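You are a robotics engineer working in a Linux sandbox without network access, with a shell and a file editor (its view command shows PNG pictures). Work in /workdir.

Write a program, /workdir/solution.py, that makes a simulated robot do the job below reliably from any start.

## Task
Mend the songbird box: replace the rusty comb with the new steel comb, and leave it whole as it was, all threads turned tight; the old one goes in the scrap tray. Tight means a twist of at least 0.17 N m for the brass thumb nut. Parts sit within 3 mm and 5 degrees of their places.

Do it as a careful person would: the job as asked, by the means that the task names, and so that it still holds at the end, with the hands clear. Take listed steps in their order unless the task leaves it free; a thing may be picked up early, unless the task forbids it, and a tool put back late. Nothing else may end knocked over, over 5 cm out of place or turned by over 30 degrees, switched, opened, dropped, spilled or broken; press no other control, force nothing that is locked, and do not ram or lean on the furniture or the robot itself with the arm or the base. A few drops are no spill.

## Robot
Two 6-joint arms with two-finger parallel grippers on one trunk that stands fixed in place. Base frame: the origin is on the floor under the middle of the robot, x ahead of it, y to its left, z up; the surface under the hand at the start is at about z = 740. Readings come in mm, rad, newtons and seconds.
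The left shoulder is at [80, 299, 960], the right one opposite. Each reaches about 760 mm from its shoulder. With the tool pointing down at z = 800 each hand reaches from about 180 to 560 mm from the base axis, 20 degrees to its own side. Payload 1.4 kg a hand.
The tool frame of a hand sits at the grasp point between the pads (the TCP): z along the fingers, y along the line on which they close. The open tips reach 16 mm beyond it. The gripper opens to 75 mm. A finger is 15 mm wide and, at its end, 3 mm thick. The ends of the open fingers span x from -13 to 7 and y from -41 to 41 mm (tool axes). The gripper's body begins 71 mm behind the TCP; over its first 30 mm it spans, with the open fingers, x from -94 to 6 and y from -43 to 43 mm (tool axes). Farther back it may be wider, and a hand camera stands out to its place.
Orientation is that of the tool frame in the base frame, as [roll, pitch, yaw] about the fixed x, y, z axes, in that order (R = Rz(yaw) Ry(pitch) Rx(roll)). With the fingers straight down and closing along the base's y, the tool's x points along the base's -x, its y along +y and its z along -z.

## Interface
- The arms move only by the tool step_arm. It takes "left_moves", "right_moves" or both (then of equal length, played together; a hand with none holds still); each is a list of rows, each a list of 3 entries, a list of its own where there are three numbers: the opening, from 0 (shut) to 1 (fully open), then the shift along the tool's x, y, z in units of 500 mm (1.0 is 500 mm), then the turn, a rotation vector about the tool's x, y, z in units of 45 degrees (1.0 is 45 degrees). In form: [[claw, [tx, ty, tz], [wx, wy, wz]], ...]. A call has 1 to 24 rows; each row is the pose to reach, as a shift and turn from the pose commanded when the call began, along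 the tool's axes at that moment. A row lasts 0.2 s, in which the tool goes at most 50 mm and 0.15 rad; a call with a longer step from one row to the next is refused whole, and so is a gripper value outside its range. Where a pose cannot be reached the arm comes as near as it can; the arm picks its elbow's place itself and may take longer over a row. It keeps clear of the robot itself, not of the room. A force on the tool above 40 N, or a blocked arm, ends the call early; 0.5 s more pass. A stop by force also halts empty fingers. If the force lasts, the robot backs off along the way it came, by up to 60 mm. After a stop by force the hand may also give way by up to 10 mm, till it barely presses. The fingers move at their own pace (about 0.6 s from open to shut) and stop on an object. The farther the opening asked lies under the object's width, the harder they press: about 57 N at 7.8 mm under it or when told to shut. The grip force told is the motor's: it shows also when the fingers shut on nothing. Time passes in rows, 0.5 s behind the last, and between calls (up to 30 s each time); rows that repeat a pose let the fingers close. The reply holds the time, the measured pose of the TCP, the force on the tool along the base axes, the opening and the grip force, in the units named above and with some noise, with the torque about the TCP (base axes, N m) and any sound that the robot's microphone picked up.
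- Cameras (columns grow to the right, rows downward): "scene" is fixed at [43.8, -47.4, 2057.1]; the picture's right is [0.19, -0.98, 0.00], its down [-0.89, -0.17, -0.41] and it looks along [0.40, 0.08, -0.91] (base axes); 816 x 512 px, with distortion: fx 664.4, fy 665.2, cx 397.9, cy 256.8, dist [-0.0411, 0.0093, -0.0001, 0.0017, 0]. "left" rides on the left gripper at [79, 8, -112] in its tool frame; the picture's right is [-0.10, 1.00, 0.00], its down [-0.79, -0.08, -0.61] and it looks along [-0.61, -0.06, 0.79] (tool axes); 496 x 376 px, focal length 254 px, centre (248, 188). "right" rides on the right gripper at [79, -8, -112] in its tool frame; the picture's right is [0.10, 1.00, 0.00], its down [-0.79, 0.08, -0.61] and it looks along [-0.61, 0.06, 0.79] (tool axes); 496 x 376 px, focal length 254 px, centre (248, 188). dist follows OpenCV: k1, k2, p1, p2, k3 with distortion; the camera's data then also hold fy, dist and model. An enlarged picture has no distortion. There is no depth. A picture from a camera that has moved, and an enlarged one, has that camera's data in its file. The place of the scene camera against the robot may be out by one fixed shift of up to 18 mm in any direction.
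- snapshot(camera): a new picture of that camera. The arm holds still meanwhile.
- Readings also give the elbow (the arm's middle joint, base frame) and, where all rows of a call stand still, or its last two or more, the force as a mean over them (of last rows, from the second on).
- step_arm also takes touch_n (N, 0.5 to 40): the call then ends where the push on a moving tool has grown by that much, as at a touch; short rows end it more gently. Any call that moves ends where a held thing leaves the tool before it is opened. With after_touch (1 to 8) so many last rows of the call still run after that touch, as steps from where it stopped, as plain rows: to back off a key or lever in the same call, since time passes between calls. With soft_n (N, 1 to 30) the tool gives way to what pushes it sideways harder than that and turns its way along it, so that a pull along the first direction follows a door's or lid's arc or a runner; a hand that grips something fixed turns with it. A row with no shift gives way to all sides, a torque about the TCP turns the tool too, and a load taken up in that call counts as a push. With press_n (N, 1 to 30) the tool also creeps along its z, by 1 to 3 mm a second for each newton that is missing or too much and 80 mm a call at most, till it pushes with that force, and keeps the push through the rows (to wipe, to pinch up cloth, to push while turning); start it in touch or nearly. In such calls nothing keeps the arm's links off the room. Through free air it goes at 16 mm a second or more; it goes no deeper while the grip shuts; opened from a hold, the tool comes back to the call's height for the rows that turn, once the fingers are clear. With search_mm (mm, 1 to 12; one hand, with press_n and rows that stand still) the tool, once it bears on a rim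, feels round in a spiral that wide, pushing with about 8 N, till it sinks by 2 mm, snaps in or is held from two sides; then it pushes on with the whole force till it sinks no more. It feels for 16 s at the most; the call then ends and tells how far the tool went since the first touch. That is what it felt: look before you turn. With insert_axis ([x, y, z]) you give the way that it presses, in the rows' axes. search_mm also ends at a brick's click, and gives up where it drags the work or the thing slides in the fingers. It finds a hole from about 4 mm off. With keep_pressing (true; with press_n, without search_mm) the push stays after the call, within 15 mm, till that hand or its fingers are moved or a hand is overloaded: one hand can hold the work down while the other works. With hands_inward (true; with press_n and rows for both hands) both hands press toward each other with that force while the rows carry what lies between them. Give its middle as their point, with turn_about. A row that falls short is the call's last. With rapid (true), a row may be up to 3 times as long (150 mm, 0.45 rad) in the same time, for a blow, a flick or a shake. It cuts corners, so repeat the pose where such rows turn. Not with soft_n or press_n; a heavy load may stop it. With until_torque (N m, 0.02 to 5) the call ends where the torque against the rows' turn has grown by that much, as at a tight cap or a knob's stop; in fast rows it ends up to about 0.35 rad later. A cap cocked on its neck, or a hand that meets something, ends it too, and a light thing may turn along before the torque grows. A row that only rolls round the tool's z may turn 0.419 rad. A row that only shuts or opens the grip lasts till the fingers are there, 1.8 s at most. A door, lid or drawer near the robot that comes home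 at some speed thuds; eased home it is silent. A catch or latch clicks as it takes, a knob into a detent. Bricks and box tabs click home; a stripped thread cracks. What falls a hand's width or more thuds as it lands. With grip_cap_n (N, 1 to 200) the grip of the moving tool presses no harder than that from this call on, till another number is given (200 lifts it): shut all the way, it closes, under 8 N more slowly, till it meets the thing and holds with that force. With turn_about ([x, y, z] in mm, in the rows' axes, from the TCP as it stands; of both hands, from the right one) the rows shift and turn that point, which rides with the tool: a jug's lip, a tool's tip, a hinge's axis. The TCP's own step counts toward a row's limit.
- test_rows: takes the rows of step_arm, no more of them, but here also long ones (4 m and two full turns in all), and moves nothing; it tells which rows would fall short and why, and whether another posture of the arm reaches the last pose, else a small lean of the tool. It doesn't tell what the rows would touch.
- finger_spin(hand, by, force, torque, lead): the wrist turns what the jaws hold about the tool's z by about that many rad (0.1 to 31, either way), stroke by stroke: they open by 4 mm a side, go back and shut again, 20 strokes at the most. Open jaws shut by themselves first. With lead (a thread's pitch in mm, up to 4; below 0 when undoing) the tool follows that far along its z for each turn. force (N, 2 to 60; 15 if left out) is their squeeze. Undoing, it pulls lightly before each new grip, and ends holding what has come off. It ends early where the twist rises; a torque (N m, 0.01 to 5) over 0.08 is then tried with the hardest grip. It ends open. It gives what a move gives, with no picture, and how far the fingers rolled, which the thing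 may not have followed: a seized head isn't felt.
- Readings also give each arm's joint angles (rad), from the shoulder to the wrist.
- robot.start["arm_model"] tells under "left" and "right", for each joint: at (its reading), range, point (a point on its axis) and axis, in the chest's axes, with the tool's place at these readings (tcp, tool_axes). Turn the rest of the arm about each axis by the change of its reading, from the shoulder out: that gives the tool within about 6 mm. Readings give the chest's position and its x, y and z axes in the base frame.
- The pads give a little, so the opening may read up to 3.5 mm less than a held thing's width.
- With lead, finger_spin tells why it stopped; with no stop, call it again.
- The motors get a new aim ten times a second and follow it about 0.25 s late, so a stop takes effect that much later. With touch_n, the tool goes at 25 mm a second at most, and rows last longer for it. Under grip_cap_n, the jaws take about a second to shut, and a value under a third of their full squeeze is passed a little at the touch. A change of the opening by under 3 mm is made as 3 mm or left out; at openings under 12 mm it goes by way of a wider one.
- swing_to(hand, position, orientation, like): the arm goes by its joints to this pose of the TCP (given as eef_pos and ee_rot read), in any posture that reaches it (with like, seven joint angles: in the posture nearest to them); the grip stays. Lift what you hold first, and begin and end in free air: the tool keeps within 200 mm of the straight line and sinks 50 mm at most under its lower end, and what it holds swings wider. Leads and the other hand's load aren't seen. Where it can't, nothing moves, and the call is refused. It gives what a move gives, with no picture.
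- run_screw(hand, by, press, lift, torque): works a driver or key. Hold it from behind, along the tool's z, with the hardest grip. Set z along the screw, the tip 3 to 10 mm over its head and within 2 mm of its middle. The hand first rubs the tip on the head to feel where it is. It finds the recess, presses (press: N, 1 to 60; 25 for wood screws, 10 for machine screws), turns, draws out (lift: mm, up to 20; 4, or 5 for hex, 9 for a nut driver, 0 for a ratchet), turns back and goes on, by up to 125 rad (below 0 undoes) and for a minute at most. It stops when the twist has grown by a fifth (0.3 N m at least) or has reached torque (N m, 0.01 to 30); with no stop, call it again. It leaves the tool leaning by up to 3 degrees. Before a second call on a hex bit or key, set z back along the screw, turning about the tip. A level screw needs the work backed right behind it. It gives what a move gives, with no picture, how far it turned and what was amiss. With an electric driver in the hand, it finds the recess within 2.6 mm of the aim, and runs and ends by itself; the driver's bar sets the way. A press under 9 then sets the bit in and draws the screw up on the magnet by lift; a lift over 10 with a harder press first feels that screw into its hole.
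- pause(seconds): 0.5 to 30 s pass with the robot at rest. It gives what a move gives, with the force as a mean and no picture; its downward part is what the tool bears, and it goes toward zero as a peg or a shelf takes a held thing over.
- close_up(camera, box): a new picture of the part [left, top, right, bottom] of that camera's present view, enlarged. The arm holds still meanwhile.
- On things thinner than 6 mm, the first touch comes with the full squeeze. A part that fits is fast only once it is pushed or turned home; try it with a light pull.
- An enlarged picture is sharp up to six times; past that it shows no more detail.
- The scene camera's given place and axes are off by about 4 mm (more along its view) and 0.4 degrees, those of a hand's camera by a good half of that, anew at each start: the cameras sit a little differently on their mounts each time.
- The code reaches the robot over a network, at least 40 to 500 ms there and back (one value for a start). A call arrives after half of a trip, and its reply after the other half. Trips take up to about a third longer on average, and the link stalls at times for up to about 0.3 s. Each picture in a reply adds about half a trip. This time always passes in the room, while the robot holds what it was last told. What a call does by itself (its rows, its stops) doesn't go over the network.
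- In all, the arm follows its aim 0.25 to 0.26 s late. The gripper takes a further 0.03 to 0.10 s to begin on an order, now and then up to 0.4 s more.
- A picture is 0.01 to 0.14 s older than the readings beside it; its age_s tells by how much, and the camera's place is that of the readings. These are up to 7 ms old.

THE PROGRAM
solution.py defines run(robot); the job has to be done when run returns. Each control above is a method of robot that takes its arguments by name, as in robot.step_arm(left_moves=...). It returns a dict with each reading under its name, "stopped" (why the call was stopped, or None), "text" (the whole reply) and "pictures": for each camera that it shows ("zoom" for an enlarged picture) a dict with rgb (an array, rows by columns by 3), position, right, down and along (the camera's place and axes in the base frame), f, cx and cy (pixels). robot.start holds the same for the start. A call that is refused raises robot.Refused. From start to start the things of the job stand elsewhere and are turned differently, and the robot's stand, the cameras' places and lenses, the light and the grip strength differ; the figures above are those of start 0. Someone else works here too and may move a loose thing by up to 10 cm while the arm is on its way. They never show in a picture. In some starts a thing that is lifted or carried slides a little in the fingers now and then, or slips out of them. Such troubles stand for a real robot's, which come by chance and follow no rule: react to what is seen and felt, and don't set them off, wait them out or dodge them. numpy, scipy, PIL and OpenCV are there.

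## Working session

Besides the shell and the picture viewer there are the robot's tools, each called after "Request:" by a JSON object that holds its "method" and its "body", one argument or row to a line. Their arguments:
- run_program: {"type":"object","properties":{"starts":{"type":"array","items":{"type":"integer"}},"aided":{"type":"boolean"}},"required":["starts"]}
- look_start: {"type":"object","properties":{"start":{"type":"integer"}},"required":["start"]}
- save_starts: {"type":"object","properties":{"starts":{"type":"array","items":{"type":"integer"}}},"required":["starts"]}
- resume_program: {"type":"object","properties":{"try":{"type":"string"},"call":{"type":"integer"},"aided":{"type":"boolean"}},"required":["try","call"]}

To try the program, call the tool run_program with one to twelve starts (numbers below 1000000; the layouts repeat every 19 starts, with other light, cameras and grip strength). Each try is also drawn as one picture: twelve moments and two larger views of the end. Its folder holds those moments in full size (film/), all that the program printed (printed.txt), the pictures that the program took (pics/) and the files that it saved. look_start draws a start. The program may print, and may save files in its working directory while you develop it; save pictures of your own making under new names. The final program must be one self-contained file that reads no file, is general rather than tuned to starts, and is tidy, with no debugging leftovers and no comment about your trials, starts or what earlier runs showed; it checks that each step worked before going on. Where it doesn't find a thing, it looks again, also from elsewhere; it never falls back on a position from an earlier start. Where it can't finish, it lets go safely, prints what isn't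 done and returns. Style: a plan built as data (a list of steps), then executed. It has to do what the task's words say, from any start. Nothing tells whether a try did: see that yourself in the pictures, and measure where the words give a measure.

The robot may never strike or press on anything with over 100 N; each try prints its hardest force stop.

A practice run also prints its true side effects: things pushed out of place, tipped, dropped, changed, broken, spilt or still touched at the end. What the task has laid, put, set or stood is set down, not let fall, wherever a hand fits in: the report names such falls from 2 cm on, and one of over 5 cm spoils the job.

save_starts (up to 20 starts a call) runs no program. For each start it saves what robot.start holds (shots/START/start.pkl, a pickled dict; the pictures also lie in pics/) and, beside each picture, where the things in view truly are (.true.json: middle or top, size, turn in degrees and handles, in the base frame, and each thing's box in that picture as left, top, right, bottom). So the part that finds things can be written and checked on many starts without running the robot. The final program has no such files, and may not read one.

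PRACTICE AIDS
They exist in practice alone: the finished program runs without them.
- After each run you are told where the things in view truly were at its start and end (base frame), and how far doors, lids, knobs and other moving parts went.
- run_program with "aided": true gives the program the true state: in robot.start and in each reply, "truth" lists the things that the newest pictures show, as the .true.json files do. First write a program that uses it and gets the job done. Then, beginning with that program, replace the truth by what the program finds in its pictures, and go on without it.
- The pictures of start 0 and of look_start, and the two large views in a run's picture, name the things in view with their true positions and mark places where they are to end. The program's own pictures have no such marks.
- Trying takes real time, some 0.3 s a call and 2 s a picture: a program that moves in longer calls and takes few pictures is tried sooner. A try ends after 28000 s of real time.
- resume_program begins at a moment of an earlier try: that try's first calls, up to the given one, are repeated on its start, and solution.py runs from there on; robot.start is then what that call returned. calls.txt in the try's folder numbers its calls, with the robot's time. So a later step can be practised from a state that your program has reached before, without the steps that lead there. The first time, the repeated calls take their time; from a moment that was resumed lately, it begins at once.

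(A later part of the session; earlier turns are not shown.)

```bash
cd /workdir && cat src/a_geom.py src/b_vis.py
```

```text
import contextlib
import itertools
import re

import cv2
import numpy as np
from scipy.spatial import ConvexHull
from scipy.spatial.transform import Rotation

DEG = np.pi / 180
UP = np.array([0, 0, 1.0])


# ---------------------------------------------------------------- poses

def rot(vector):
    return Rotation.from_rotvec(vector).as_matrix()


def rotvec(matrix):
    return Rotation.from_matrix(matrix[:3, :3]).as_rotvec()


def pose(position=(0, 0, 0), axes=None):
    T = np.eye(4)
    T[:3, 3] = position
    if axes is not None:
        T[:3, :3] = axes
    return T


def inv(T):
    return pose(-T[:3, :3].T @ T[:3, 3], T[:3, :3].T)


def apply(T, points):
    return np.asarray(points, float) @ T[:3, :3].T + T[:3, 3]


def nudge(x):
    """The pose for a shift x[:3] and a rotation vector x[3:]."""
    return pose(x[:3], rot(x[3:]))


def as_nudge(T):
    return np.r_[T[:3, 3], rotvec(T)]


def level(x, y, z, yaw=0.0):
    return pose((x, y, z), rot([0, 0, yaw * DEG]))


def heading(T):
    return np.arctan2(T[1, 0] - T[0, 1], T[0, 0] + T[1, 1]) / DEG


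def lean(T):
    return np.arccos(np.clip(T[2, 2], -1, 1)) / DEG


def wrap(degrees, period=360.0):
    return (degrees + period / 2) % period - period / 2


def raised(T, height):
    return pose((0, 0, height)) @ T


def tool(position=(0, 0, 0), yaw=0.0, pitch=0.0):
    """A hand that faces along yaw, its fingers swung forward from straight down by pitch."""
    return pose(position, rot([0, 0, yaw * DEG]) @ rot([0, -pitch * DEG, 0]) @ np.diag([-1.0, 1, -1]))


def unit(v):
    return v / np.linalg.norm(v, axis=-1, keepdims=True)


def turning(a, b):
    """The shortest rotation that takes the direction a to b."""
    axis = np.cross(a, b)
    sine = np.linalg.norm(axis)
    return rot(np.arctan2(sine, np.dot(a, b)) * (axis / sine if sine > 1e-9 else np.array([0, 1.0, 0])))


def spread(shift, turn):
    """Covariance of a pose from its errors in mm and degrees, one number or one per axis each."""
    return np.diag(np.r_[np.broadcast_to(shift, 3), np.broadcast_to(turn, 3) * DEG] ** 2 + 1e-12)


def adjoint(T):
    """Carries a small nudge from the frame T into the frame that T is given in."""
    A = np.zeros((6, 6))
    A[:3, :3] = A[3:, 3:] = T[:3, :3]
    A[:3, 3:] = np.cross(T[:3, 3], T[:3, :3].T).T
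    return A


# ---------------------------------------------------------------- shapes

def line(a, b, step):
    a, b = np.asarray(a, float), np.asarray(b, float)
    n = max(2, int(np.linalg.norm(b - a) / step))
    share = (np.arange(n)[:, None] + 0.5) / n
    return a + share * (b - a), np.tile(unit(b - a), (n, 1))


class Solid:
    """A convex body. It hides what lies behind it and shows no edges."""

    skin = 0.12

    def __init__(self, corners):
        self.corners = np.asarray(corners, float)
        self.planes = np.unique(np.round(ConvexHull(self.corners).equations, 6), axis=0)

    def edges(self, eye, step):
        return []

    def hides(self, eye, points):
        start = self.planes[:, :3] @ eye + self.planes[:, 3] + self.skin
        slope = (points - eye) @ self.planes[:, :3].T
        with np.errstate(divide="ignore", invalid="ignore"):
            t = -start / slope
        enter = np.where(slope < 0, t, 0).max(axis=1)
        leave = np.where(slope >= 0, t, 1).min(axis=1)
        return enter < np.minimum(leave, 1)


class Block(Solid):
    """A cuboid from the corner low to the corner high; with rounded edges only its outline shows."""

    def __init__(self, low, high, rounding=0.0):
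        self.low, self.high = np.array(low, float) + rounding, np.array(high, float) - rounding
        self.rounding = rounding
        corners = [[(self.low, self.high)[(k >> i) & 1][i] for i in range(3)] for k in range(8)]
        if rounding:
            ways = unit(np.array([w for w in np.ndindex(3, 3, 3) if w != (1, 1, 1)]) - 1.0)
            corners = [c + rounding * w for c in np.array(corners) for w in ways]
        super().__init__(corners)

    def edges(self, eye, step):
        found, ends = [], (self.low, self.high)
        for i, j, k in ((0, 1, 2), (1, 2, 0), (2, 0, 1)):
            for u, v in np.ndindex(2, 2):
                a = np.zeros(3)
                a[i], a[j], a[k] = self.low[i], ends[u][j], ends[v][k]
                b = a.copy()
                b[i] = self.high[i]
                facing = [(eye[m] - a[m]) * (2 * s - 1) > self.rounding for m, s in ((j, u), (k, v))]
                if not any(facing) or (self.rounding and all(facing)) or b[i] - a[i] < 1:
                    continue
                out = unit(np.cross(b - a, eye - a))
                out *= self.rounding * np.sign(out[j] * (2 * u - 1) + out[k] * (2 * v - 1))
                found.append(line(a + out, b + out, step))
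        return found


class Circle:
    """A level circular edge, such as the rim of a hole."""

    def __init__(self, x, y, z, radius):
        self.centre, self.radius = np.array([x, y, z], float), radius
        self.corners = self.edges(None, radius / 2)[0][0]

    def edges(self, eye, step):
        a = np.linspace(0, 2 * np.pi, max(12, int(2 * np.pi * self.radius / step)), endpoint=False)
        out = np.c_[np.cos(a), np.sin(a), 0 * a]
        return [(self.centre + self.radius * out, np.cross([0, 0, 1], out))]

    def hides(self, eye, points):
        return np.zeros(len(points), bool)


class Drum(Solid):
    """An upright cylinder; rims tells which of its foot and top show as edges."""

    def __init__(self, x, y, foot, top, radius, rims=(True, True), sides=True):
        self.rims = [Circle(x, y, z, radius) for z in (foot, top)]
        self.shown, self.sides, self.radius = rims, sides, radius
        super().__init__(np.vstack([rim.edges(None, radius / 5)[0][0] for rim in self.rims]))

    def edges(self, eye, step):
        found = [rim.edges(eye, step)[0] for rim, shown in zip(self.rims, self.shown) if shown]
        away = (eye - self.rims[0].centre)[:2]
        distance = np.linalg.norm(away)
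        if self.sides and distance > 1.5 * self.radius:
            for sign in (-1, 1):
                a = np.arctan2(away[1], away[0]) + sign * np.arccos(self.radius / distance)
                out = self.radius * np.array([np.cos(a), np.sin(a), 0])
                found.append(line(self.rims[0].centre + out, self.rims[1].centre + out, step))
        return found


class Ball(Solid):
    """A ball of radius 1 round the origin."""

    skin = 0.0

    def __init__(self):
        super().__init__(unit(np.array([w for w in np.ndindex(3, 3, 3) if w != (1, 1, 1)]) - 1.0))

    def edges(self, eye, step):
        near = 1 / np.linalg.norm(eye)
        points, along = Circle(0, 0, near, np.sqrt(1 - near ** 2)).edges(eye, step)[0]
        axes = turning(UP, eye)
        return [(points @ axes.T, along @ axes.T)]


class Placed:
    """A piece of a shape, stretched by scale and then put at T."""

    def __init__(self, piece, T, scale=(1, 1, 1)):
        self.piece, self.map, self.scale = piece, T @ np.diag([*scale, 1.0]), np.mean(scale)
        self.back = np.linalg.inv(self.map)
        self.corners = apply(self.map, piece.corners)

    def edges(self, eye, step):
        return [(apply(self.map, points), unit(along @ self.map[:3, :3].T))
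                for points, along in self.piece.edges(apply(self.back, eye), step / self.scale)]

    def hides(self, eye, points):
        return self.piece.hides(apply(self.back, eye), apply(self.back, points))


class Lines:
    """Straight edges given by their ends."""

    def __init__(self, *ends):
        self.ends = np.array(ends, float)
        self.corners = self.ends.reshape(-1, 3)

    def edges(self, eye, step):
        return [line(a, b, step) for a, b in self.ends]

    def hides(self, eye, points):
        return np.zeros(len(points), bool)


# ---------------------------------------------------------------- pictures

class View:
    """One picture; mount is the camera's pose in the frame that things are located in."""

    def __init__(self, picture, mount, blockers=()):
        self.rgb, self.mount = picture["rgb"], mount
        self.f, self.centre = float(picture["f"]), np.array([picture["cx"], picture["cy"]]) - 0.5
        self.tone = np.log(cv2.GaussianBlur(self.rgb.astype(np.float32), (0, 0), 0.7) + 12)
        self.free, self.cache = np.ones(self.rgb.shape[:2], np.uint8), {}
        self.blank(blockers)
        gx, gy = (cv2.Sobel(self.tone, cv2.CV_32F, i, 1 - i) / 8 for i in (1, 0))
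        self.tensor = [cv2.GaussianBlur((a * b).sum(2), (0, 0), 0.8) for a, b in ((gx, gx), (gy, gy), (gx, gy))]
        energy = (self.tensor[0] + self.tensor[1])[self.free > 0]
        self.grain = np.sqrt(np.percentile(energy, 35)) if energy.size else 0.0

    def blank(self, bodies):
        """Leaves out what these convex bodies, given by their corners, cover."""
        free = np.ones_like(self.free)
        for corners in bodies:
            cv2.fillConvexPoly(free, cv2.convexHull(np.int32(self.pixels(corners))), 0)
        self.free &= cv2.erode(free, np.ones((7, 7), np.uint8), borderValue=0)

    def reduced(self, factor):
        """The same view with pixels that are larger by a whole factor."""
        rows, columns = np.array(self.free.shape) // factor
        shrink = lambda image: cv2.resize(np.float32(image[:rows * factor, :columns * factor]), (columns, rows),
                                          interpolation=cv2.INTER_AREA)
        cx, cy = (self.centre + 0.5) / factor
        view = View(dict(rgb=shrink(self.rgb), f=self.f / factor, cx=cx, cy=cy), self.mount)
        view.free &= shrink(self.free) > 0.9
        return view

    def pixels(self, points):
        local = apply(inv(self.mount), points)
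        return local[..., :2] / np.maximum(local[..., 2:], 1) * self.f + self.centre

    @staticmethod
    def read(image, pixels):
        flat = np.float32(pixels).reshape(-1, pixels.shape[-2], 2)
        out = cv2.remap(image, flat, None, cv2.INTER_LINEAR, borderMode=cv2.BORDER_CONSTANT)
        return out.reshape(pixels.shape[:-1] + image.shape[2:])

    def shows(self, pixels):
        return self.read(self.free * np.float32(1), pixels) > 0.99

    def flow(self, blur):
        """Edge direction as a doubled angle, of length 1 at a clear edge and near 0 in clutter."""
        if 0 not in self.cache:
            xx, yy, xy = self.tensor
            scale = self.free / (xx + yy + (2.5 * self.grain) ** 2 + 1e-4)
            self.cache[0] = np.float32(np.dstack([(xx - yy) * scale, 2 * xy * scale]))
        if blur not in self.cache:
            self.cache[blur] = cv2.GaussianBlur(self.cache[0], (0, 0), blur) * np.float32(max(1, blur / 1.6))
        return self.cache[blur]


class Marks:
    """Points on the edges of a shape that a view would show, were the shape at T."""

    def __init__(self, view, shape, T, others, gap, whole=False):
        self.view = view
        eye = apply(inv(T), view.mount[:3, 3])
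        middle = np.vstack([part.corners for part in shape]).mean(axis=0)
        step = gap * np.linalg.norm(eye - middle) / view.f
        edges = [edge for part in shape for edge in part.edges(eye, step)]
        points, along = (np.vstack([edge[i] for edge in edges]) for i in (0, 1))
        edge_of = np.concatenate([np.full(len(edge[0]), i) for i, edge in enumerate(edges)])
        keep = np.ones(len(points), bool)
        for other, place in [(shape, T), *others]:
            to_other = inv(place) @ T
            for part in other:
                keep &= ~part.hides(apply(to_other, eye), apply(to_other, points))
        pixels = view.pixels(apply(T, points))
        way = view.pixels(apply(T, points + 0.1 * step * along)) - pixels
        keep &= (whole or view.shows(pixels)) & (np.linalg.norm(way, axis=1) > 0.02 * gap)
        self.points, self.edge_of, self.way = points[keep], edge_of[keep], unit(way[keep])
        self.normal = self.way[:, ::-1] * [-1, 1]

    def agreement(self, moved, blur):
        """How well edges in the picture run under each point, for sets of the points in the camera's frame."""
        pixels = moved[..., :2] / np.maximum(moved[..., 2:], 1) * self.view.f + self.view.centre
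        flow, (nx, ny) = self.view.read(self.view.flow(blur), pixels), np.float32(self.normal.T)
        return flow[..., 0] * (nx * nx - ny * ny) + flow[..., 1] * (2 * nx * ny)

    def support(self, T, nudges, blur):
        """The summed agreement for each nudge of T."""
        local = inv(self.view.mount) @ T
        axes, shifts = np.float32(local[:3, :3] @ rot(nudges[:, 3:])), np.float32(apply(local, nudges[:, :3]))
        return self.agreement(np.float32(self.points) @ axes.transpose(0, 2, 1) + shifts[:, None], blur).sum(axis=1)

    def likeness(self, T, shifts, blur):
        """A score for each shift of T that is high only where the edges of all directions agree."""
        local = inv(self.view.mount) @ T
        moved = np.float32(apply(local, self.points)) + np.float32(shifts @ local[:3, :3].T)[:, None]
        weights = np.float32(self.way @ [[1, 0.7, 0, -0.7], [0, 0.7, 1, 0.7]]) ** 6
        means = self.agreement(moved, blur) @ weights / (weights.sum(axis=0) + 1)
        shares = np.sqrt(weights.sum(axis=0) + 1e-6)
        return np.log(np.maximum(means, 0.03)) @ shares / shares.sum()

    def measure(self, T, reach):
        """The way to the nearest clear edge across each point, its weight, and its slope by a nudge of T."""
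        view = self.view
        pixels = view.pixels(apply(T, self.points))
        across = np.arange(-reach - 2, reach + 2.01, 0.5)
        grid = pixels[:, None] + across[:, None] * self.normal[:, None]
        profile = sum(view.read(view.tone, grid + k * self.way[:, None]) for k in (-1.5, 0, 1.5)) / 3
        free = view.shows(grid)
        slope = (profile[:, 2:] - profile[:, :-2]) * (free[:, 2:] & free[:, :-2])[..., None]
        joined = (self.edge_of[1:] == self.edge_of[:-1]) & ((self.way[1:] * self.way[:-1]).sum(1) > 0.98)
        pooled, count = slope.copy(), np.ones(len(slope))
        for here, there in ((slice(1, None), slice(None, -1)), (slice(None, -1), slice(1, None))):
            pooled[here] += slope[there] * joined[:, None, None]
            count[here] += joined
        strength = np.linalg.norm(pooled, axis=2) / count[:, None]
        before, here, after = strength[:, :-2], strength[:, 1:-1], strength[:, 2:]
        clear = here ** 2 / (here ** 2 + (1.5 * view.grain) ** 2 + 4e-5)
        merit = ((here > before) & (here >= after)) * clear * here ** 0.3 * np.exp(-(across[2:-2] / reach) ** 2)
        at = np.arange(len(merit)), merit.argmax(axis=1)
        bend = np.minimum(before[at] - 2 * here[at] + after[at], -1e-9)
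        offset = across[2:-2][at[1]] + np.clip(0.25 * (before[at] - after[at]) / bend, -0.5, 0.5)
        weight = clear[at] ** 2 * (merit[at] > 0)
        rates = [((view.pixels(apply(T @ nudge(1e-4 * e), self.points)) - pixels) * self.normal).sum(1) * 1e4
                 for e in np.eye(6)]
        return offset, weight, np.array(rates).T


class Fit:
    """A shape laid onto the edges in some views, from the guess T with covariance cov (in the shape's axes)."""

    def __init__(self, views, shape, T, cov, others=(), search=True):
        self.views, self.shape, self.others = views, shape, others
        self.guess, self.prior = T, np.linalg.inv(cov)
        self.T, self.cov, self.score, self.share, self.count = T, cov, 0.0, 0.0, 0
        starts = self.search(cov) if search else [T]
        results = [result for result in map(self.refine, starts) if result]
        if results:
            self.score, self.share, self.count, self.T, self.cov = max(results, key=lambda result: result[0])
        self.merit = (self.score + 0.25 * self.count) / (self.count + 30)

    def marks(self, T, gap):
        found = [Marks(view, self.shape, T, self.others, gap) for view in self.views]
        return [marks for marks in found if len(marks.points) > 2]

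    def search(self, cov):
        """A few distinct poses with good support, by sampling round the guess ever more finely."""
        marks = self.marks(self.guess, 5)
        if not marks:
            return []
        rates = np.vstack([m.measure(self.guess, 1)[2] for m in marks])
        metric = rates.T @ rates / len(rates)
        blur = float(np.clip(np.sqrt(np.trace(metric @ cov)) / 3, 1, 8))
        random = np.random.default_rng(0)
        pool = np.vstack([np.zeros(6), random.normal(size=(2500, 6)) @ np.linalg.cholesky(cov).T * 1.2])
        for last in (False, False, False, False, True):
            value = sum(m.support(self.guess, pool, round(blur, 1)) for m in marks)
            value -= 0.002 * len(rates) * np.einsum("ni,ij,nj->n", pool, self.prior, pool)
            if last:
                break
            step = np.linalg.cholesky(np.linalg.inv(2 * self.prior + metric / (0.6 * blur) ** 2))
            best = self.distinct(pool, value, metric, 0.7 * blur, 24)
            pool = np.vstack([best, np.repeat(best, 50, axis=0) + random.normal(size=(50 * len(best), 6)) @ step.T])
            blur = max(1.0, blur * 0.62)
        return [self.guess @ nudge(x) for x in self.distinct(pool, value, metric, 2.0, 3)]

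    @staticmethod
    def distinct(pool, value, metric, apart, count):
        pool, chosen = pool[np.argsort(-value)[:600]], []
        while len(pool) and len(chosen) < count:
            chosen.append(pool[0])
            pool = pool[np.einsum("ni,ij,nj->n", pool - pool[0], metric, pool - pool[0]) > apart ** 2]
        return np.array(chosen)

    def refine(self, T):
        for reach in (4, 3, 2, 2):
            marks = self.marks(T, 3)
            if not marks:
                return None
            offset, weight, rates = (np.concatenate(x) for x in zip(*(m.measure(T, reach) for m in marks)))
            away, x = as_nudge(inv(self.guess) @ T), np.zeros(6)
            for _ in range(6):
                miss = offset - rates @ x
                w = 0.3 * weight / (1 + (miss / (0.35 * reach)) ** 2) ** 2
                info = rates.T @ (rates * w[:, None]) + self.prior
                x = np.linalg.solve(info, rates.T @ (w * offset) - self.prior @ away)
            T = T @ nudge(x)
        hits, away = weight * np.exp(-(miss / 0.8) ** 2), as_nudge(inv(self.guess) @ T)
        return (hits - 0.25).sum() - 0.5 * away @ self.prior @ away, hits.mean(), len(hits), T, np.linalg.inv(info)
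```

```bash
cd /workdir && cat src/c_hand.py src/d_parts.py
```

```text
# ---------------------------------------------------------------- the arm

TABLE = 740.0
FULL_OPENING = 75.0
TIP = 15.5
JOINTS = [0, 1, 3, 4, 5, 6]
FINGER_EDGES = np.array([
    [(6.0, 2.6, 16), (5.8, 7.2, -9)], [(6.0, 8.9, -15), (5.6, 22.1, -46)], [(5.8, 0.4, 15.4), (5.8, 2, 15.4)],
    [(3.8, 0, 15), (-3.2, 0, 15)], [(-6.1, 0, 14), (-22.5, 0, -6)], [(-22.5, 0, -8), (-35.8, 0, -31)]])
FINGER_BODIES = [
    np.array([(6, 0, 15.4), (6, 2.6, 15.4), (-5, 0, 15), (-5, 2.6, 15), (6, 8, -12), (6, 0, -12), (-24, 0, -8),
              (-24, 8, -12)]),
    np.array([(6, 8, -12), (6, 0, -12), (-23, 0, -7), (-62, 0, -75), (6, 0, -64), (6, 26, -52), (6, 26, -64),
              (-62, 26, -75)])]


def gripper_bodies(width):
    """Corners of convex bodies that cover what the hand's camera sees of its own gripper."""
    bodies = [(body + [0, width / 2, 0]) * [1, side, 1] for body in FINGER_BODIES for side in (-1, 1)]
    slide = [(x, width / 2 + y, z) for x in (7, -20) for y in (-37, 28) for z in (-61, -85)]
    rail = [(7, y, z) for y in (-47, 47) for z in (-70, -125)]
    return bodies + [np.array(slide), np.array(rail)]


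def finger_outline(width):
    return [Lines(*[(ends + [0, width / 2, 0]) * [1, side, 1] for ends in FINGER_EDGES for side in (-1, 1)])]


class Trouble(Exception):
    """A step did not work."""


class Kinematics:
    def __init__(self, model, chest):
        self.at, self.limits = np.array(model["at"])[JOINTS], np.array(model["range"])[JOINTS]
        self.points = np.array(model["point"])[JOINTS] + chest
        self.axes = unit(np.array(model["axis"])[JOINTS])
        self.tool = pose(np.add(model["tcp"], chest), Rotation.from_matrix(np.transpose(model["tool_axes"])).as_matrix())
        self.limits += [0.03, -0.03]
        self.limits[2, 0] = 0.25

    def forward(self, q):
        """The tool's pose, and its nudges (in its own axes) per radian of each joint."""
        T, points, axes = np.eye(4), [], []
        for point, axis, turn in zip(self.points, self.axes, rot(self.axes * (q - self.at)[:, None])):
            points.append(apply(T, point))
            axes.append(T[:3, :3] @ axis)
            T = T @ pose(point - turn @ point, turn)
        T, axes = T @ self.tool, np.array(axes)
        return T, np.hstack([np.cross(axes, T[:3, 3] - points) @ T[:3, :3], axes @ T[:3, :3]]).T

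    def inverse(self, T, near=(0, 0.5, 1.3, 0.9, 1.57, 0), bend=0.0):
        """Joint angles for the pose T, with the elbow bent by bend at least, and by how many mm they miss it."""
        q, (low, high) = np.array(near), self.limits.T.copy()
        low[2] = max(low[2], bend)
        scale = np.array([1, 1, 1, 200, 200, 200])
        for _ in range(50):
            now, rates = self.forward(q)
            miss, rates = as_nudge(inv(now) @ T) * scale, rates * scale[:, None]
            if np.linalg.norm(miss) < 0.05:
                break
            slope = rates.T @ miss
            rates = rates * ~((q <= low) & (slope < 0) | (q >= high) & (slope > 0))
            step = np.linalg.solve(rates.T @ rates + (5 + 120 * np.linalg.norm(miss)) * np.eye(6), rates.T @ miss)
            if np.abs(step).max() < 1e-4:
                break
            q = np.clip(q + step * min(1, 0.4 / np.abs(step).max()), low, high)
        return q, np.linalg.norm(miss)

    def room(self, T):
        """Radians left to the nearest joint limit at the pose T; below zero where it is out of reach."""
        q, miss = self.inverse(T)
        gaps = np.minimum(q - self.limits[:, 0], self.limits[:, 1] - q) * [1, 1, 0.5, 1, 1, 1]
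        return gaps.min() if miss < 0.3 else -miss / 200


class Calibration:
    """A Kalman filter for where the hand truly is beside its readings, and for the places of things.

    Each joint has an offset that varies smoothly with its angle and its load. What that leaves
    unexplained is a local error, which is forgotten as the hand moves away.
    """

    LOCAL = spread(0.9, 0.2)
    OWN = 36

    def __init__(self, kinematics):
        self.kinematics, self.places, self.slots = kinematics, {}, {}
        joint = np.array([[0.8, 1.5, 1.5, 1.5, 1.5, 4.0], [0.5, 1, 1, 1, 0.7, 0.4], [0.5, 1, 1, 1, 0.7, 0.4],
                          [0, 4, 8, 12, 8, 0]]).ravel() * DEG
        self.x = np.zeros(self.OWN)
        self.P = np.diag(np.r_[joint ** 2, np.diag(self.LOCAL), np.diag(spread((1.5, 3, 1.5), 0.3))])
        self.last = None

    def place(self, name, T, cov):
        """Notes a thing at T and forgets what was known of it."""
        if name not in self.slots:
            self.slots[name] = slice(len(self.x), len(self.x) + 6)
            self.x, self.P = np.pad(self.x, (0, 6)), np.pad(self.P, (0, 6))
        slot, self.places[name] = self.slots[name], T
        self.P[slot], self.P[:, slot] = 0, 0
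        self.P[slot, slot] = cov

    def loosen(self, name, cov):
        self.P[self.slots[name], self.slots[name]] += cov

    def features(self, q):
        T, rates = self.kinematics.forward(q)
        load = -T[2, :3] @ (rates[:3] + np.cross(rates[3:].T, [-40, 0, -120]).T) / 1000
        swing = q - [0.2, 0.5, 1.4, 1.0, 1.57, 0]
        terms = (np.ones(6), np.sin(swing), np.cos(swing) - 1, load - [0, 0.42, 0.3, 0.05, 0, 0])
        return T, rates, np.hstack([np.diag(term) for term in terms])

    def error(self, q):
        """The true pose of the hand in the frame of its reading."""
        T, _, features = self.features(q)
        return inv(T) @ self.kinematics.forward(q + features @ self.x[:24])[0] @ nudge(self.x[24:30] + self.x[30:36])

    def moved(self, reading):
        if self.last is not None:
            step = as_nudge(inv(self.last) @ reading)
            keep = np.exp(-(np.linalg.norm(step[:3]) + 150 * np.linalg.norm(step[3:])) / 250)
            self.x[24:30] *= keep
            self.P[24:30] *= keep
            self.P[:, 24:30] *= keep
            self.P[24:30, 24:30] += (1 - keep ** 2) * self.LOCAL
        self.last = reading

    def expect(self, name, q, reading):
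        """A thing's pose in the hand's frame, its covariance, and its slope by the filter's state."""
        T = inv(reading @ self.error(q)) @ self.places[name]
        _, rates, features = self.features(q)
        carry, H = adjoint(inv(T)), np.zeros((6, len(self.x)))
        H[:, :self.OWN] = -carry @ np.hstack([rates @ features, np.eye(6), np.eye(6)])
        H[:, self.slots[name]] = np.eye(6)
        return T, H @ self.P @ H.T + carry @ spread(0.15, 0.08) @ carry.T, H

    def learn(self, fit, H):
        """Takes over a fit that began from what expect gave."""
        gain = self.P @ H.T @ fit.prior
        self.x += gain @ as_nudge(inv(fit.guess) @ fit.T)
        self.P -= gain @ (np.linalg.inv(fit.prior) - fit.cov) @ gain.T
        for name, slot in self.slots.items():
            self.places[name] = self.places[name] @ nudge(self.x[slot])
        self.x[self.OWN:] = 0


class Arm:
    """One arm, moved and measured in true coordinates."""

    def __init__(self, robot, side):
        self.robot, self.side = robot, side
        self.kinematics = Kinematics(robot.start["arm_model"][side], np.array(robot.start["chest position"]))
        self.calibration = Calibration(self.kinematics)
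        self.take(robot.start)
        self.aim, self.opening = self.reading, self.width
        picture = robot.start["pictures"][side]
        self.mount = inv(self.reading) @ camera_pose(picture)
        self.f, self.middle = picture["f"], np.array(picture["rgb"].shape[1::-1]) / 2

    def take(self, reply):
        get = lambda name: reply[f"{self.side}_{name}"]
        self.reply, self.text, self.stopped = reply, reply["text"], reply["stopped"]
        self.reading = pose(get("eef_pos"), Rotation.from_euler("xyz", get("ee_rot")).as_matrix())
        self.q, self.width = np.array(get("joint angles"))[JOINTS], get("gripper_width")
        self.force = np.array(reply.get(f"{self.side}_mean force", get("contact_force")))
        self.torque = np.array(get("ft_torque"))
        self.calibration.moved(self.reading)

    @property
    def T(self):
        return self.reading @ self.calibration.error(self.q)

    def as_read(self, T):
        """The reading at which the hand is truly at T."""
        reading = T @ inv(self.calibration.error(self.q))
        q = self.kinematics.inverse(reading)[0]
        q = self.kinematics.inverse(T @ inv(self.calibration.error(q)), q)[0]
        return T @ inv(self.calibration.error(q))

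    def room(self, T):
        return self.kinematics.room(self.as_read(T))

    def reachable(self, aims):
        """The aims, each drawn back within the joints' ranges."""
        q, kept = self.q, []
        for aim in aims:
            q, miss = self.kinematics.inverse(aim, q)
            kept.append(aim if miss < 0.3 else self.kinematics.forward(q)[0])
        return kept

    def send(self, aims, openings=None, **options):
        """Plays the aims, one a row. After a stop or a pressing call the aim is where the hand is."""
        rows, aims = [], self.reachable(aims)
        for aim, self.opening in zip(aims, openings or [self.opening] * len(aims)):
            x = as_nudge(inv(self.aim) @ aim)
            rows.append([min(1.0, self.opening / FULL_OPENING), list(x[:3] / 500), list(x[3:] / (45 * DEG))])
        self.take(self.robot.step_arm(**{f"{self.side}_moves": rows}, **options))
        row = re.search(r"stopped in row (\d+).*lies on the row's line", self.stopped or "")
        if row:
            start, end = [self.aim, *aims][int(row[1]) - 1:int(row[1]) + 1]
            scale = np.array([1, 1, 1, 100, 100, 100])
            way, got = (as_nudge(inv(start) @ T) for T in (end, self.reading))
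            self.aim = start @ nudge(way * ((way * scale) @ (got * scale)) / max((way * scale) @ (way * scale), 1e-6))
        else:
            self.aim = self.reading if self.stopped or "out of reach" in self.text or "press_n" in options else aims[-1]

    def glide(self, goals, pace=30.0, rest=1, **options):
        """Runs straight through the goals (as read), pace mm a row; slower where the arm falls short."""
        aims, last = [], self.aim
        for goal in goals:
            x = as_nudge(inv(last) @ goal)
            n = int(max(np.linalg.norm(x[:3]) / pace, np.linalg.norm(x[3:]) / min(0.13, pace / 150))) + 1
            aims += [last @ nudge(x * (k + 1) / n) for k in range(n)]
            last = goal
        aims += [last] * rest
        for first in range(0, len(aims), 24):
            self.send(aims[first:first + 24], **options)
            short = re.search(r"out of reach.*?row (\d+)", self.text)
            if short and not self.stopped and pace > 8:
                return self.glide(aims[first + int(short[1]) - 1:], pace / 2, 0, **options)
            self.stopped = self.stopped or short and "the pose is out of reach"
            if self.stopped:
                break

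    def go(self, *goals, **options):
        self.glide([self.as_read(goal) for goal in goals], **options)

    def settle(self, goal, within=0.6, tries=5):
        """Creeps to the goal against the joints' friction."""
        wanted = self.as_read(goal)
        for _ in range(tries):
            miss = as_nudge(inv(self.reading) @ wanted)
            if np.linalg.norm(miss[:3]) < within:
                break
            self.send([self.aim @ nudge(0.6 * miss)] * 2)

    def set_opening(self, width, **options):
        self.opening = width
        self.send([self.aim] * 3, **options)

    def picture(self, box):
        if box is None:
            return self.robot.snapshot(camera=self.side)["pictures"][self.side]
        return self.robot.close_up(camera=self.side, box=[int(round(v)) for v in box])["pictures"]["zoom"]

    def view(self, box=None, bare=False):
        """What the hand's camera shows, or a part of it enlarged, in the hand's frame. Grainy pictures are averaged."""
        pictures = []
        while True:
            pictures.append(self.picture(box))
            mean = np.mean([picture["rgb"] for picture in pictures], axis=0)
            view = View({**pictures[0], "rgb": mean}, self.mount, () if bare else gripper_bodies(self.width))
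            if view.grain < 0.026 or len(pictures) == 3:
                log(f"    grain {view.grain:.3f} of {len(pictures)}") if len(pictures) > 1 else 0 #dev
                return view

    def close_up(self, point, radius):
        """An enlarged picture of what lies within radius of a point in the hand's frame."""
        seen = apply(inv(self.mount), point)
        half = np.clip(radius * self.f / max(seen[2], 1), self.middle[1] / 6, self.middle[1]) * self.middle / self.middle[1]
        centre = np.clip(seen[:2] / max(seen[2], 1) * self.f + self.middle, half, 2 * self.middle - half)
        return self.view([*centre - half, *centre + half])


def camera_pose(picture):
    axes = np.transpose([picture["right"], picture["down"], picture["along"]])
    return pose(picture["position"], Rotation.from_matrix(axes).as_matrix())


# ---------------------------------------------------------------- the box and its parts
# Every frame has its origin under the middle of the thing. On the box, the label faces -x and the studs stand at +y.

def tipped(y, z, degrees):
    return pose((0, y, z), rot([degrees * DEG, 0, 0]))


def placed(shape, T):
    return [Placed(piece, T) for piece in shape]


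STUD_X, STUD_Y, STUD_TOP, POST_TOP = 27.0, 56.0, 73.5, 121.0
THREAD_PITCH = 0.8
TIGHT, TIGHT_ENOUGH = 0.29, 0.21  # N m: the 0.17 asked for, with room for the error of the reading
DOWN = 2.0  # a nut that stands less high over its seat may be bearing on the bar
BASE = [Block((-64, -93, 0), (64, 93, 26), 5)]
POST = [Drum(0, 0, 33, POST_TOP, 3)]
WORKS = [Block((-45.5, -74.7, 26), (45.5, 74.7, 33), 0.8), Block((-36, 5.6, 33.8), (36, 22.5, 50.7), 8.44),
         Drum(16.2, -47.3, 33, 46.8, 20, (False, True)), Drum(-26, -40, 33, 36.7, 13, (False, True)),
         Block((-38.8, 47, 33), (38.8, 65, 41)), *[Drum(x, STUD_Y, 41, 72.4, 2.55) for x in (-STUD_X, STUD_X)]]
TRAY_RIMS = [Lines(*[[(13 - a, y, z), (a - 13, y, z)] for y in (-b, b)], *[[(x, 13 - b, z), (x, b - 13, z)] for x in (-a, a)])
             for a, b, z in ((64.7, 54.6, 21.5), (60.8, 51, 0))]
TRAY_FLOOR = 4.0


class Thing:
    """A shape that looks the same when turned by symmetry degrees (0: by any); bulk lists the cuboids it fills."""

    def __init__(self, shape, symmetry, bulk=None):
        self.shape, self.symmetry = shape, symmetry
        self.corners = np.vstack([piece.corners for piece in shape])
        self.low, self.high = self.corners.min(axis=0), self.corners.max(axis=0)
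        self.middle, self.radius = (self.low + self.high) / 2, np.linalg.norm(self.high - self.low) / 2
        self.bulk = bulk or [(self.low, self.high)]

    def gap(self, T, points):
        """The least distance from the points to the thing at T."""
        local = apply(inv(T), points)
        return min(np.linalg.norm(local - np.clip(local, low, high), axis=1).min() for low, high in self.bulk)


class Part(Thing):
    """A part of the box.

    The pads take it at the height grip, the fingertips no lower than floor, and then read width. On the box the
    hand faces along yaw with pitch. Raised by free, it is off what it sits on; raised by entry, it begins to fit.
    """

    def __init__(self, shape, seat, grip, floor, width, yaw, pitch, entry, free, symmetry, squeeze=200, along=0):
        super().__init__(shape, symmetry)
        self.seat, self.grip, self.floor, self.width = pose(seat), grip, floor, width
        self.yaw, self.pitch, self.entry, self.free = yaw, pitch, entry, free
        self.squeeze, self.along = squeeze, along

    def grasp(self, yaw, pitch, bank=0.0, along=0.0):
        """The hand's pose in the part's frame; bank leans it towards one finger."""
        depth = TIP - (self.grip - self.floor - 5.8 * np.sin(pitch * DEG)) / np.cos(pitch * DEG)
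        banked = level(0, 0, self.grip, yaw) @ pose((along, 0, 0), rot([bank * DEG, 0, 0]))
        return banked @ tool(pitch=pitch) @ pose((0, 0, -depth))


def holes(height):
    return [Circle(x, 0, height, 3.3) for x in (-STUD_X, STUD_X)]


def nut(x):
    return Part([Drum(0, 0, 4, 14, 12.4), Drum(0, 0, 0, 4, 7), Circle(0, 0, 14, 2.75)], (x, STUD_Y, 63),
                grip=9, floor=2, width=23.3, yaw=0, pitch=13, entry=10.5, free=10.5, symmetry=0)


def comb(pitch, along):
    return Part([Block((-39, -9, 0), (39, 9, 13)), Block((-34.9, -32.4, 0.5), (34.9, -9, 3.4)), *holes(13)],
                (0, STUD_Y, 41), grip=9.5, floor=5, width=17, yaw=0, pitch=pitch, entry=32.5, free=32.5,
                symmetry=360, along=along)


PARTS = {
    "dome": Part([Drum(0, 0, 83, 94, 9), Circle(0, 0, 96, 7), Drum(0, 0, 0.4, 52, 38, (True, False))], (0, 0, 94),
                 grip=89, floor=82, width=17, yaw=0, pitch=27, entry=5, free=58, symmetry=0, squeeze=35),
    "bird": Part([Drum(0, 0, 0, 12.5, 9.5), Placed(Ball(), tipped(0.5, 24.9, -27), (8.6, 13.8, 8.3)),
                  Placed(Ball(), tipped(-11, 35.2, 0), (6.6, 6.6, 6.6)),
                  Placed(Block((-3.7, -5.6, -1), (3.7, 5.6, 1)), tipped(19.2, 18.4, -12))], (0, 0, 111),
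                 grip=7.5, floor=2.8, width=17.8, yaw=-90, pitch=28, entry=10, free=10, symmetry=360),
    "cover": Part([Block((-53, -82, 0), (53, 82, 68)), Circle(0, 0, 73, 43.3), Circle(0, 0, 73, 39.4),
                   Drum(0, 0, 68, 84, 16)], (0, 0, 26),
                  grip=78, floor=71, width=31, yaw=0, pitch=22, entry=35, free=95, symmetry=180),
    "near nut": nut(-STUD_X),
    "far nut": nut(STUD_X),
    "bar": Part([Block((-39, -8, 0), (39, 8, 9), 1), *holes(8.7)], (0, STUD_Y, 54),
                grip=6, floor=1.8, width=15, yaw=0, pitch=15, entry=19.5, free=19.5, symmetry=180),
    "rusty comb": comb(pitch=36, along=-20),
    "steel comb": comb(pitch=15, along=0),
}
THINGS = {
    "box": Thing(BASE + POST + WORKS, 180, [((-64, -93, 0), (64, 93, 26)), ((-45, -75, 0), (45, 75, 54)),
                                            ((-30, 53, 0), (30, 59, STUD_TOP)), ((-3, -3, 0), (3, 3, POST_TOP))]),
    "tray": Thing([*TRAY_RIMS, Solid(np.vstack([rim.corners for rim in TRAY_RIMS]))], 180),
    **PARTS,
}
```

```bash
cd /workdir && cat src/e_bench.py src/f_look.py
```

```text
# ---------------------------------------------------------------- moving among the things

NEAR_EDGE = 200.0
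REACH = 690.0
STAND = Thing([Block((-200, -420, TABLE - 50), (160, 420, TABLE + 125))], 360)


def box_points(low, high, step=16):
    grid = np.meshgrid(*[np.linspace(a, b, int((b - a) / step) + 2) for a, b in zip(low, high)])
    return np.stack(grid, axis=-1).reshape(-1, 3)


def hand_points(width):
    """Points that fill the hand: fingers, body and camera."""
    fingers = [a + share * (b - a) for body in gripper_bodies(width)[:4] for a in body for b in body for share in (0, 0.4)]
    return np.vstack([np.unique(np.round(fingers), axis=0), box_points((-94, -45, -190), (6, 45, -71), 24),
                      box_points((6, -20, -150), (105, 36, -92), 20)])


def facing(hand):
    """The heading of a hand, as tool takes it."""
    return np.arctan2(-hand[0, 1], hand[1, 1]) / DEG


class Bench:
    """What is where, and how the left hand gets about between it all.

    Each thing is seated on the box, lying by itself, held or lost.
    """

    def __init__(self, robot):
        self.robot, self.arm = robot, Arm(robot, "left")
        self.calibration, self.places = self.arm.calibration, self.arm.calibration.places
        self.shoulder = self.arm.kinematics.points[0, :2]
        self.seated = {name: part.seat for name, part in PARTS.items() if name != "steel comb"}
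        self.lying, self.lost = set(), {}
        self.held, self.hold = None, None
        self.shunned, self.outlines = [], {}

    def where(self, name):
        return self.places["box"] @ self.seated[name] if name in self.seated else self.places[name]

    def known(self):
        return self.lying | set(self.seated if "box" in self.lying else ())

    def lose(self, name, point):
        self.lying.discard(name)
        self.seated.pop(name, None)
        self.lost[name] = point

    def bearing(self, point):
        return np.arctan2(*(point[:2] - self.shoulder)[::-1]) / DEG

    def gap(self, points, ignore=()):
        """The least distance from the points to the things and to the robot's own stand."""
        return min([STAND.gap(pose(), points)]
                   + [THINGS[name].gap(self.where(name), points) for name in self.known() - set(ignore)])

    def cloud(self, hands, width):
        """Points that fill the hand at each of these poses."""
        if round(width) not in self.outlines:
            self.outlines[round(width)] = hand_points(width)
        return np.vstack([apply(hand, self.outlines[round(width)]) for hand in hands])

    def clearance(self, hands):
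        """The least gap between the hand, with what it holds, at these poses and the table or the things on it."""
        points = self.cloud(hands, self.arm.opening)
        if self.held:
            load = box_points(PARTS[self.held].low, PARTS[self.held].high)
            points = np.vstack([points, *[apply(hand @ self.hold, load) for hand in hands]])
        return min(self.gap(points), points[:, 2].min() - TABLE)

    def travel(self, goal):
        """Goes to a pose in free air, over whatever stands between; a long way leads over any loose part."""
        arm, kinematics = self.arm, self.arm.kinematics
        ends, least = [arm.T, goal], 150.0 if self.lost else 0.0
        if np.linalg.norm(ends[0][:2, 3] - goal[:2, 3]) > 80:
            hang = PARTS[self.held].grip if self.held else 0.0
            least = max(least, hang + 30 + max([PARTS[name].high[2] for name in self.lying & set(PARTS)], default=0))
        for height in np.arange(max(min(T[2, 3] for T in ends), TABLE + least), TABLE + 340, 15):
            tops = [arm.as_read(raised(T, max(0, height - T[2, 3]))) for T in ends]
            first, last = (kinematics.inverse(T, bend=0.6)[0] for T in tops)
            joints = np.linspace(first, last, int(np.abs((last - first) * [2, 2, 2, 1, 1, 1]).max() / 0.12) + 2)
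            path = [kinematics.forward(q)[0] for q in joints]
            if self.clearance([T @ self.calibration.error(q) for T, q in zip(path, joints)]) > 22:
                break
        arm.glide(path + [arm.as_read(goal)], pace=40)
        self.check()

    def check(self):
        """Raises where the last move lost what the hand held or was stopped."""
        arm, name = self.arm, self.held
        if name and arm.stopped:
            arm.send([arm.aim] * 3)
            arm.stopped = arm.stopped or "a move was cut short"
        if name and abs(arm.width - PARTS[name].width) > 4:
            self.held = None
            self.lose(name, (arm.T @ self.hold)[:3, 3])
            raise Trouble(f"the {name} slipped out of the fingers")
        if arm.stopped:
            raise Trouble(f"the arm was stopped: {arm.stopped}")


# ---------------------------------------------------------------- seeing and finding

OUTLOOKS = [(560, 220, 480), (580, 440, 380), (560, -10, 400), (560, 240, 340), (380, 440, 380), (380, 220, 380),
            (380, 0, 380), (420, 600, 380)]
SHIFTED = spread((9, 9, 0), (0, 0, 6))
SURE, LIKELY = 0.52, 0.45  # merits of a fit to a thing that is sought
SHOWS = 0.3  # share of its edges that a thing shows where it is expected


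class Lookout(Bench):
    def shape(self, name, without=None):
        """A thing's shape; the box's includes those of its parts that show."""
        if name != "box":
            return THINGS[name].shape
        outside = [n for n in self.seated if n in ("cover", "dome") or n == "bird" and "dome" not in self.seated]
        names, shape = (outside, BASE + POST) if "cover" in self.seated else (self.seated, BASE + POST + WORKS)
        return shape + [piece for n in names if n != without for piece in placed(PARTS[n].shape, self.seated[n])]

    def pictures(self, name, focus=None, radius=55):
        """Views of a thing: a close-up of a small one; of a large one the whole picture and a close-up of focus."""
        arm, thing = self.arm, THINGS[name]
        T, cov, _ = self.calibration.expect(name, arm.q, arm.reading)
        if thing.radius < 60:
            return [arm.close_up(apply(T, thing.middle), thing.radius + 6 + 2 * np.sqrt(cov[0, 0] + cov[1, 1]))]
        return [arm.view()] + ([] if focus is None else [arm.close_up(apply(T, focus), radius)])

    def sight(self, name, views, without=None):
        """Lays a thing's shape onto the views and, if it fits, corrects its place and the hand's."""
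        arm = self.arm
        T, cov, H = self.calibration.expect(name, arm.q, arm.reading)
        others = [(PARTS[self.held].shape, self.hold)] if self.held else []
        if without:
            others.append((PARTS[without].shape, T @ self.seated[without]))
        fit = Fit(views, self.shape(name, without), T, cov, others)
        if fit.share < 0.56:
            shifted = Fit(views, fit.shape, T, cov + SHIFTED, others)
            if shifted.share > max(0.5, fit.share + 0.1) and shifted.count > 0.6 * fit.count:
                self.calibration.loosen(name, SHIFTED)
                fit = shifted
        fit.good = fit.share > SHOWS and fit.count > 40
        if fit.good:
            self.calibration.learn(fit, H)
        return fit

    def expect_at_place(self, name, views):
        if not self.sight(name, views).good:
            self.lose(name, self.places[name][:3, 3])
            raise Trouble(f"the {name} is not where it was")

    def look_at(self, name):
        """Looks at a thing where it is, on the box or off it."""
        if name in self.seated:
            self.expect_at_place("box", self.pictures("box", apply(self.seated[name], (0, 0, PARTS[name].grip))))
        else:
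            self.expect_at_place(name, self.pictures(name))

    def inspect(self, views=None):
        """Measures how the held part sits in the fingers, which it may have slid in."""
        arm, part = self.arm, PARTS[self.held]
        views = views or [arm.view() if part.radius > 60 else arm.close_up(apply(self.hold, part.middle), part.radius + 8)]
        carry = adjoint(inv(self.hold) @ pose((0, 0, 10)))
        roll = spread(0, (0, 0, 4 if self.held == "bird" else 0))
        fit, slid, far = (Fit(views, part.shape, self.hold, carry @ cov @ carry.T + roll) for cov in (
            spread((0.8, 0.5, 0.8), 0.35), spread((3, 1, 3), (1.5, 5, 1.5)), spread((6, 1, 6), (2, 15, 2))))
        for other in (slid, far):
            if other.score > fit.score + 0.1 * other.count:
                fit = other
        if fit.share > SHOWS:
            self.hold = fit.T
        return fit

    def learn_camera(self):
        """Finds where the hand's camera sits from the outline of the fingers."""
        arm = self.arm
        arm.set_opening(45)
        views = [arm.view(bare=True), arm.view([160, 120, 336, 253], bare=True)]
        fit = Fit(views[:1], finger_outline(arm.width), np.eye(4), spread(2.5, 0.2))
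        fit = Fit(views, finger_outline(arm.width), fit.T, spread(1.5, 0.2))
        if fit.share < 0.45:
            raise Trouble("the hand's camera does not show the fingers")
        arm.mount = inv(fit.T) @ arm.mount
        return fit

    def view_from(self, target, distance, turn=0.0, pitch=20.0):
        """Goes where the camera shows the target clear of the fingers, as nearly as asked as the arm can."""
        options = [(abs(p - pitch) + abs(d - distance) / 5 + abs(t - turn) / 2, p, d, t) for p in range(0, 46, 5)
                   for d in distance * np.array([0.8, 1, 1.2, 1.5]) for t in {turn, turn / 2, 0}]
        for _, p, d, t in sorted(options):
            axes = tool((0, 0, 0), self.bearing(target) + t, p)[:3, :3]
            hand = pose(target - axes @ (d * np.array([-0.36, -0.06, 0.93]) + [79, 8, -112]), axes)
            if hand[0, 3] < 600 and hand[1, 3] > -130 and hand[2, 3] > TABLE + (130 if self.lost else 0) and self.arm.room(hand) > 0.05 \
                    and self.clearance([hand]) > 30:
                self.travel(hand)
                return True
        return False

    def scan(self, name, view, centre, tiles, count):
        """The likeliest distinct poses of a thing that lies on the table round centre, by the edges in the view."""
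        thing, shape, back = THINGS[name], self.shape(name), inv(self.arm.T)
        radius = np.linalg.norm(np.maximum(thing.high, -thing.low)[:2])
        rows, tile = [], 130
        if tiles == 1:
            view = view.reduced(max(1, int(radius / 28 * view.f / np.linalg.norm(apply(back, centre) - view.mount[:3, 3]))))
        for index in np.ndindex(tiles, tiles):
            middle = np.r_[centre[:2] + (np.array(index) - (tiles - 1) / 2) * tile, TABLE + 6 * (name == "steel comb")]
            scale = np.linalg.norm(apply(back, middle) - view.mount[:3, 3]) / view.f
            slack = max(radius / 16, 1.3 * scale)
            steps = np.arange(-tile / 2, tile / 2, 1.4 * slack)
            spots = middle + np.stack(np.meshgrid(steps, steps, [0]), axis=-1).reshape(-1, 3)
            spots = spots[view.shows(view.pixels(apply(back, spots))) & (spots[:, 0] > NEAR_EDGE - 30)
                          & (np.linalg.norm(spots[:, :2] - self.shoulder, axis=1) < REACH)]
            turns = int(thing.symmetry * DEG * radius / (2 * slack)) + 1 if len(spots) else 0
            for yaw in np.linspace(-thing.symmetry / 2, thing.symmetry / 2, turns, endpoint=False):
                T = level(*spots.mean(axis=0), yaw)
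                marks = Marks(view, shape, back @ T, (), 2 * slack / scale, whole=True)
                value = marks.likeness(back @ T, apply(inv(T), spots), round(2 * slack / scale) / 2)
                rows.append((value.max(), level(*spots[value.argmax()], yaw)))
        found = []
        for _, T in sorted(rows, key=lambda row: -row[0]):
            if len(found) < count and all(
                    np.linalg.norm(T[:3, 3] - other[:3, 3]) > (40 if tiles > 1 else radius / 4)
                    or tiles == 1 and abs(wrap(heading(T) - heading(other), thing.symmetry or 1)) > 25 for other in found):
                found.append(T)
        return found

    def masked_view(self):
        """A picture in which the things whose places are known are blanked out."""
        back = inv(self.arm.T)
        hidden = [apply(back @ self.where(name), box_points(low, high, 999))
                  for name in self.known() for low, high in THINGS[name].bulk]
        if self.held:
            hidden.append(apply(self.hold, box_points(PARTS[self.held].low, PARTS[self.held].high, 999)))
        view = self.arm.view()
        view.blank([corners for corners in hidden if apply(inv(view.mount), corners)[:, 2].min() > 30])
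        return view

    def suppose(self, name, T, flat):
        """Notes a thing as about at T, flat on the table or else in any way."""
        if flat:
            self.calibration.place(name, level(*T[:2, 3], TABLE, heading(T)), spread((12, 12, 0.3), (0.05, 0.05, 6)))
        else:
            self.calibration.place(name, T, spread((4, 4, 5), (7, 7, 6)))

    def plausible(self, name, T):
        """Whether a part at T would be neither sunk into the table nor where another one is."""
        part = PARTS[name]
        taken = [apply(self.where(other), PARTS[other].middle) for other in self.known() & set(PARTS)]
        return apply(T, part.middle)[2] > TABLE + part.middle[2] - 8 \
            and all(np.linalg.norm(apply(T, part.middle) - point) > 14 for point in taken)

    def identify(self, name, guess):
        """The best fit of a thing about the guess, in a close-up. It lies flat unless it clearly doesn't."""
        arm, thing = self.arm, THINGS[name]
        view = arm.close_up(apply(inv(arm.T) @ guess, thing.middle), 1.2 * thing.radius + 25)
        ways = [False] if name == "steel comb" else [True, False] if name in PARTS else [True]
        best, guesses = Fit([], [], inv(arm.T) @ guess, spread(1, 1), search=False), self.scan(name, view, guess[:3, 3], 1, 4)
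        for flat in ways:
            for T in guesses:
                self.suppose(name, T, flat)
                fit = Fit([view], self.shape(name), *self.calibration.expect(name, arm.q, arm.reading)[:2])
                fit.flat, fit.merit = flat, fit.merit - 0.07 * (flat != ways[0])
                log("    guess", flat, txt(T), "->", txt(arm.T @ fit.T), f"{fit.merit:.2f}", fit.count) #dev
                if fit.merit > best.merit and (name not in PARTS or self.plausible(name, arm.T @ fit.T)):
                    best = fit
                if best.merit > 0.6:
                    break
            if best.merit > LIKELY:
                break
        return best

    def second_look(self, name, T):
        """Goes nearer to what may be a lost thing, and to another side; gives the best fit there."""
        middle, last = apply(T, THINGS[name].middle), self.lost.pop(name)
        self.suppose(name, T, flat=False)
        self.lying.add(name)
        try:
            self.view_from(middle, 190 + 1.1 * THINGS[name].radius, turn=25 if middle[1] < self.shoulder[1] else -25)
        finally:
            self.lose(name, last)
        return self.identify(name, T)

    def accept(self, name, fit):
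        if fit.merit < LIKELY:
            return False
        self.suppose(name, self.arm.T @ fit.T, fit.flat)
        if self.sight(name, fit.views).good:
            lowest = apply(self.places[name], THINGS[name].corners)[:, 2].min()
            self.places[name] = raised(self.places[name], max(0.0, TABLE - lowest))
            self.lying.add(name)
            del self.lost[name]
        return name in self.lying

    def find(self, name, side=0):
        """Searches the table for a thing, first where it was last seen or else on the given side."""
        last, doubts = self.lost.setdefault(name, None), []
        if last is None:
            outlooks = sorted(OUTLOOKS, key=lambda outlook: (outlook[0] < 500, -side * outlook[1]))
        else:
            outlooks = [(*last[:2] + 45 * unit(last[:2] - self.shoulder), 400)] + sorted(OUTLOOKS, key=lambda outlook: np.linalg.norm(last[:2] - outlook[:2]))
        if not self.held:
            self.arm.opening = 0
        for x, y, distance in outlooks:
            target, fits = np.array([x, y, TABLE]), []
            if self.view_from(target, distance, pitch=np.interp(x, (300, 560), (5, 25))):
                for guess in self.scan(name, self.masked_view(), target, 5, 6):
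                    fits.append(self.identify(name, guess))
                    if fits[-1].merit > 0.55:
                        break
            best = max(fits, key=lambda fit: fit.merit, default=None)
            if best and best.merit > 0.36:
                fit = self.second_look(name, self.arm.T @ best.T)
                if fit.merit > SURE and self.accept(name, fit):
                    return
                doubts.append((fit.merit, len(doubts), self.arm.T @ fit.T))
        if not doubts or max(doubts)[0] < LIKELY or not self.accept(name, self.second_look(name, max(doubts)[2])):
            raise Trouble(f"the {name} is nowhere to be seen")

    def survey_box(self):
        """Looks at the box from several sides, which also shows how the hand is off its readings."""
        for turn, pitch in ((-40, 15), (10, 35), (55, 20)):
            self.view_from(apply(self.places["box"], (0, 0, 70)), 325, turn, pitch)
            self.look_at("box")
```

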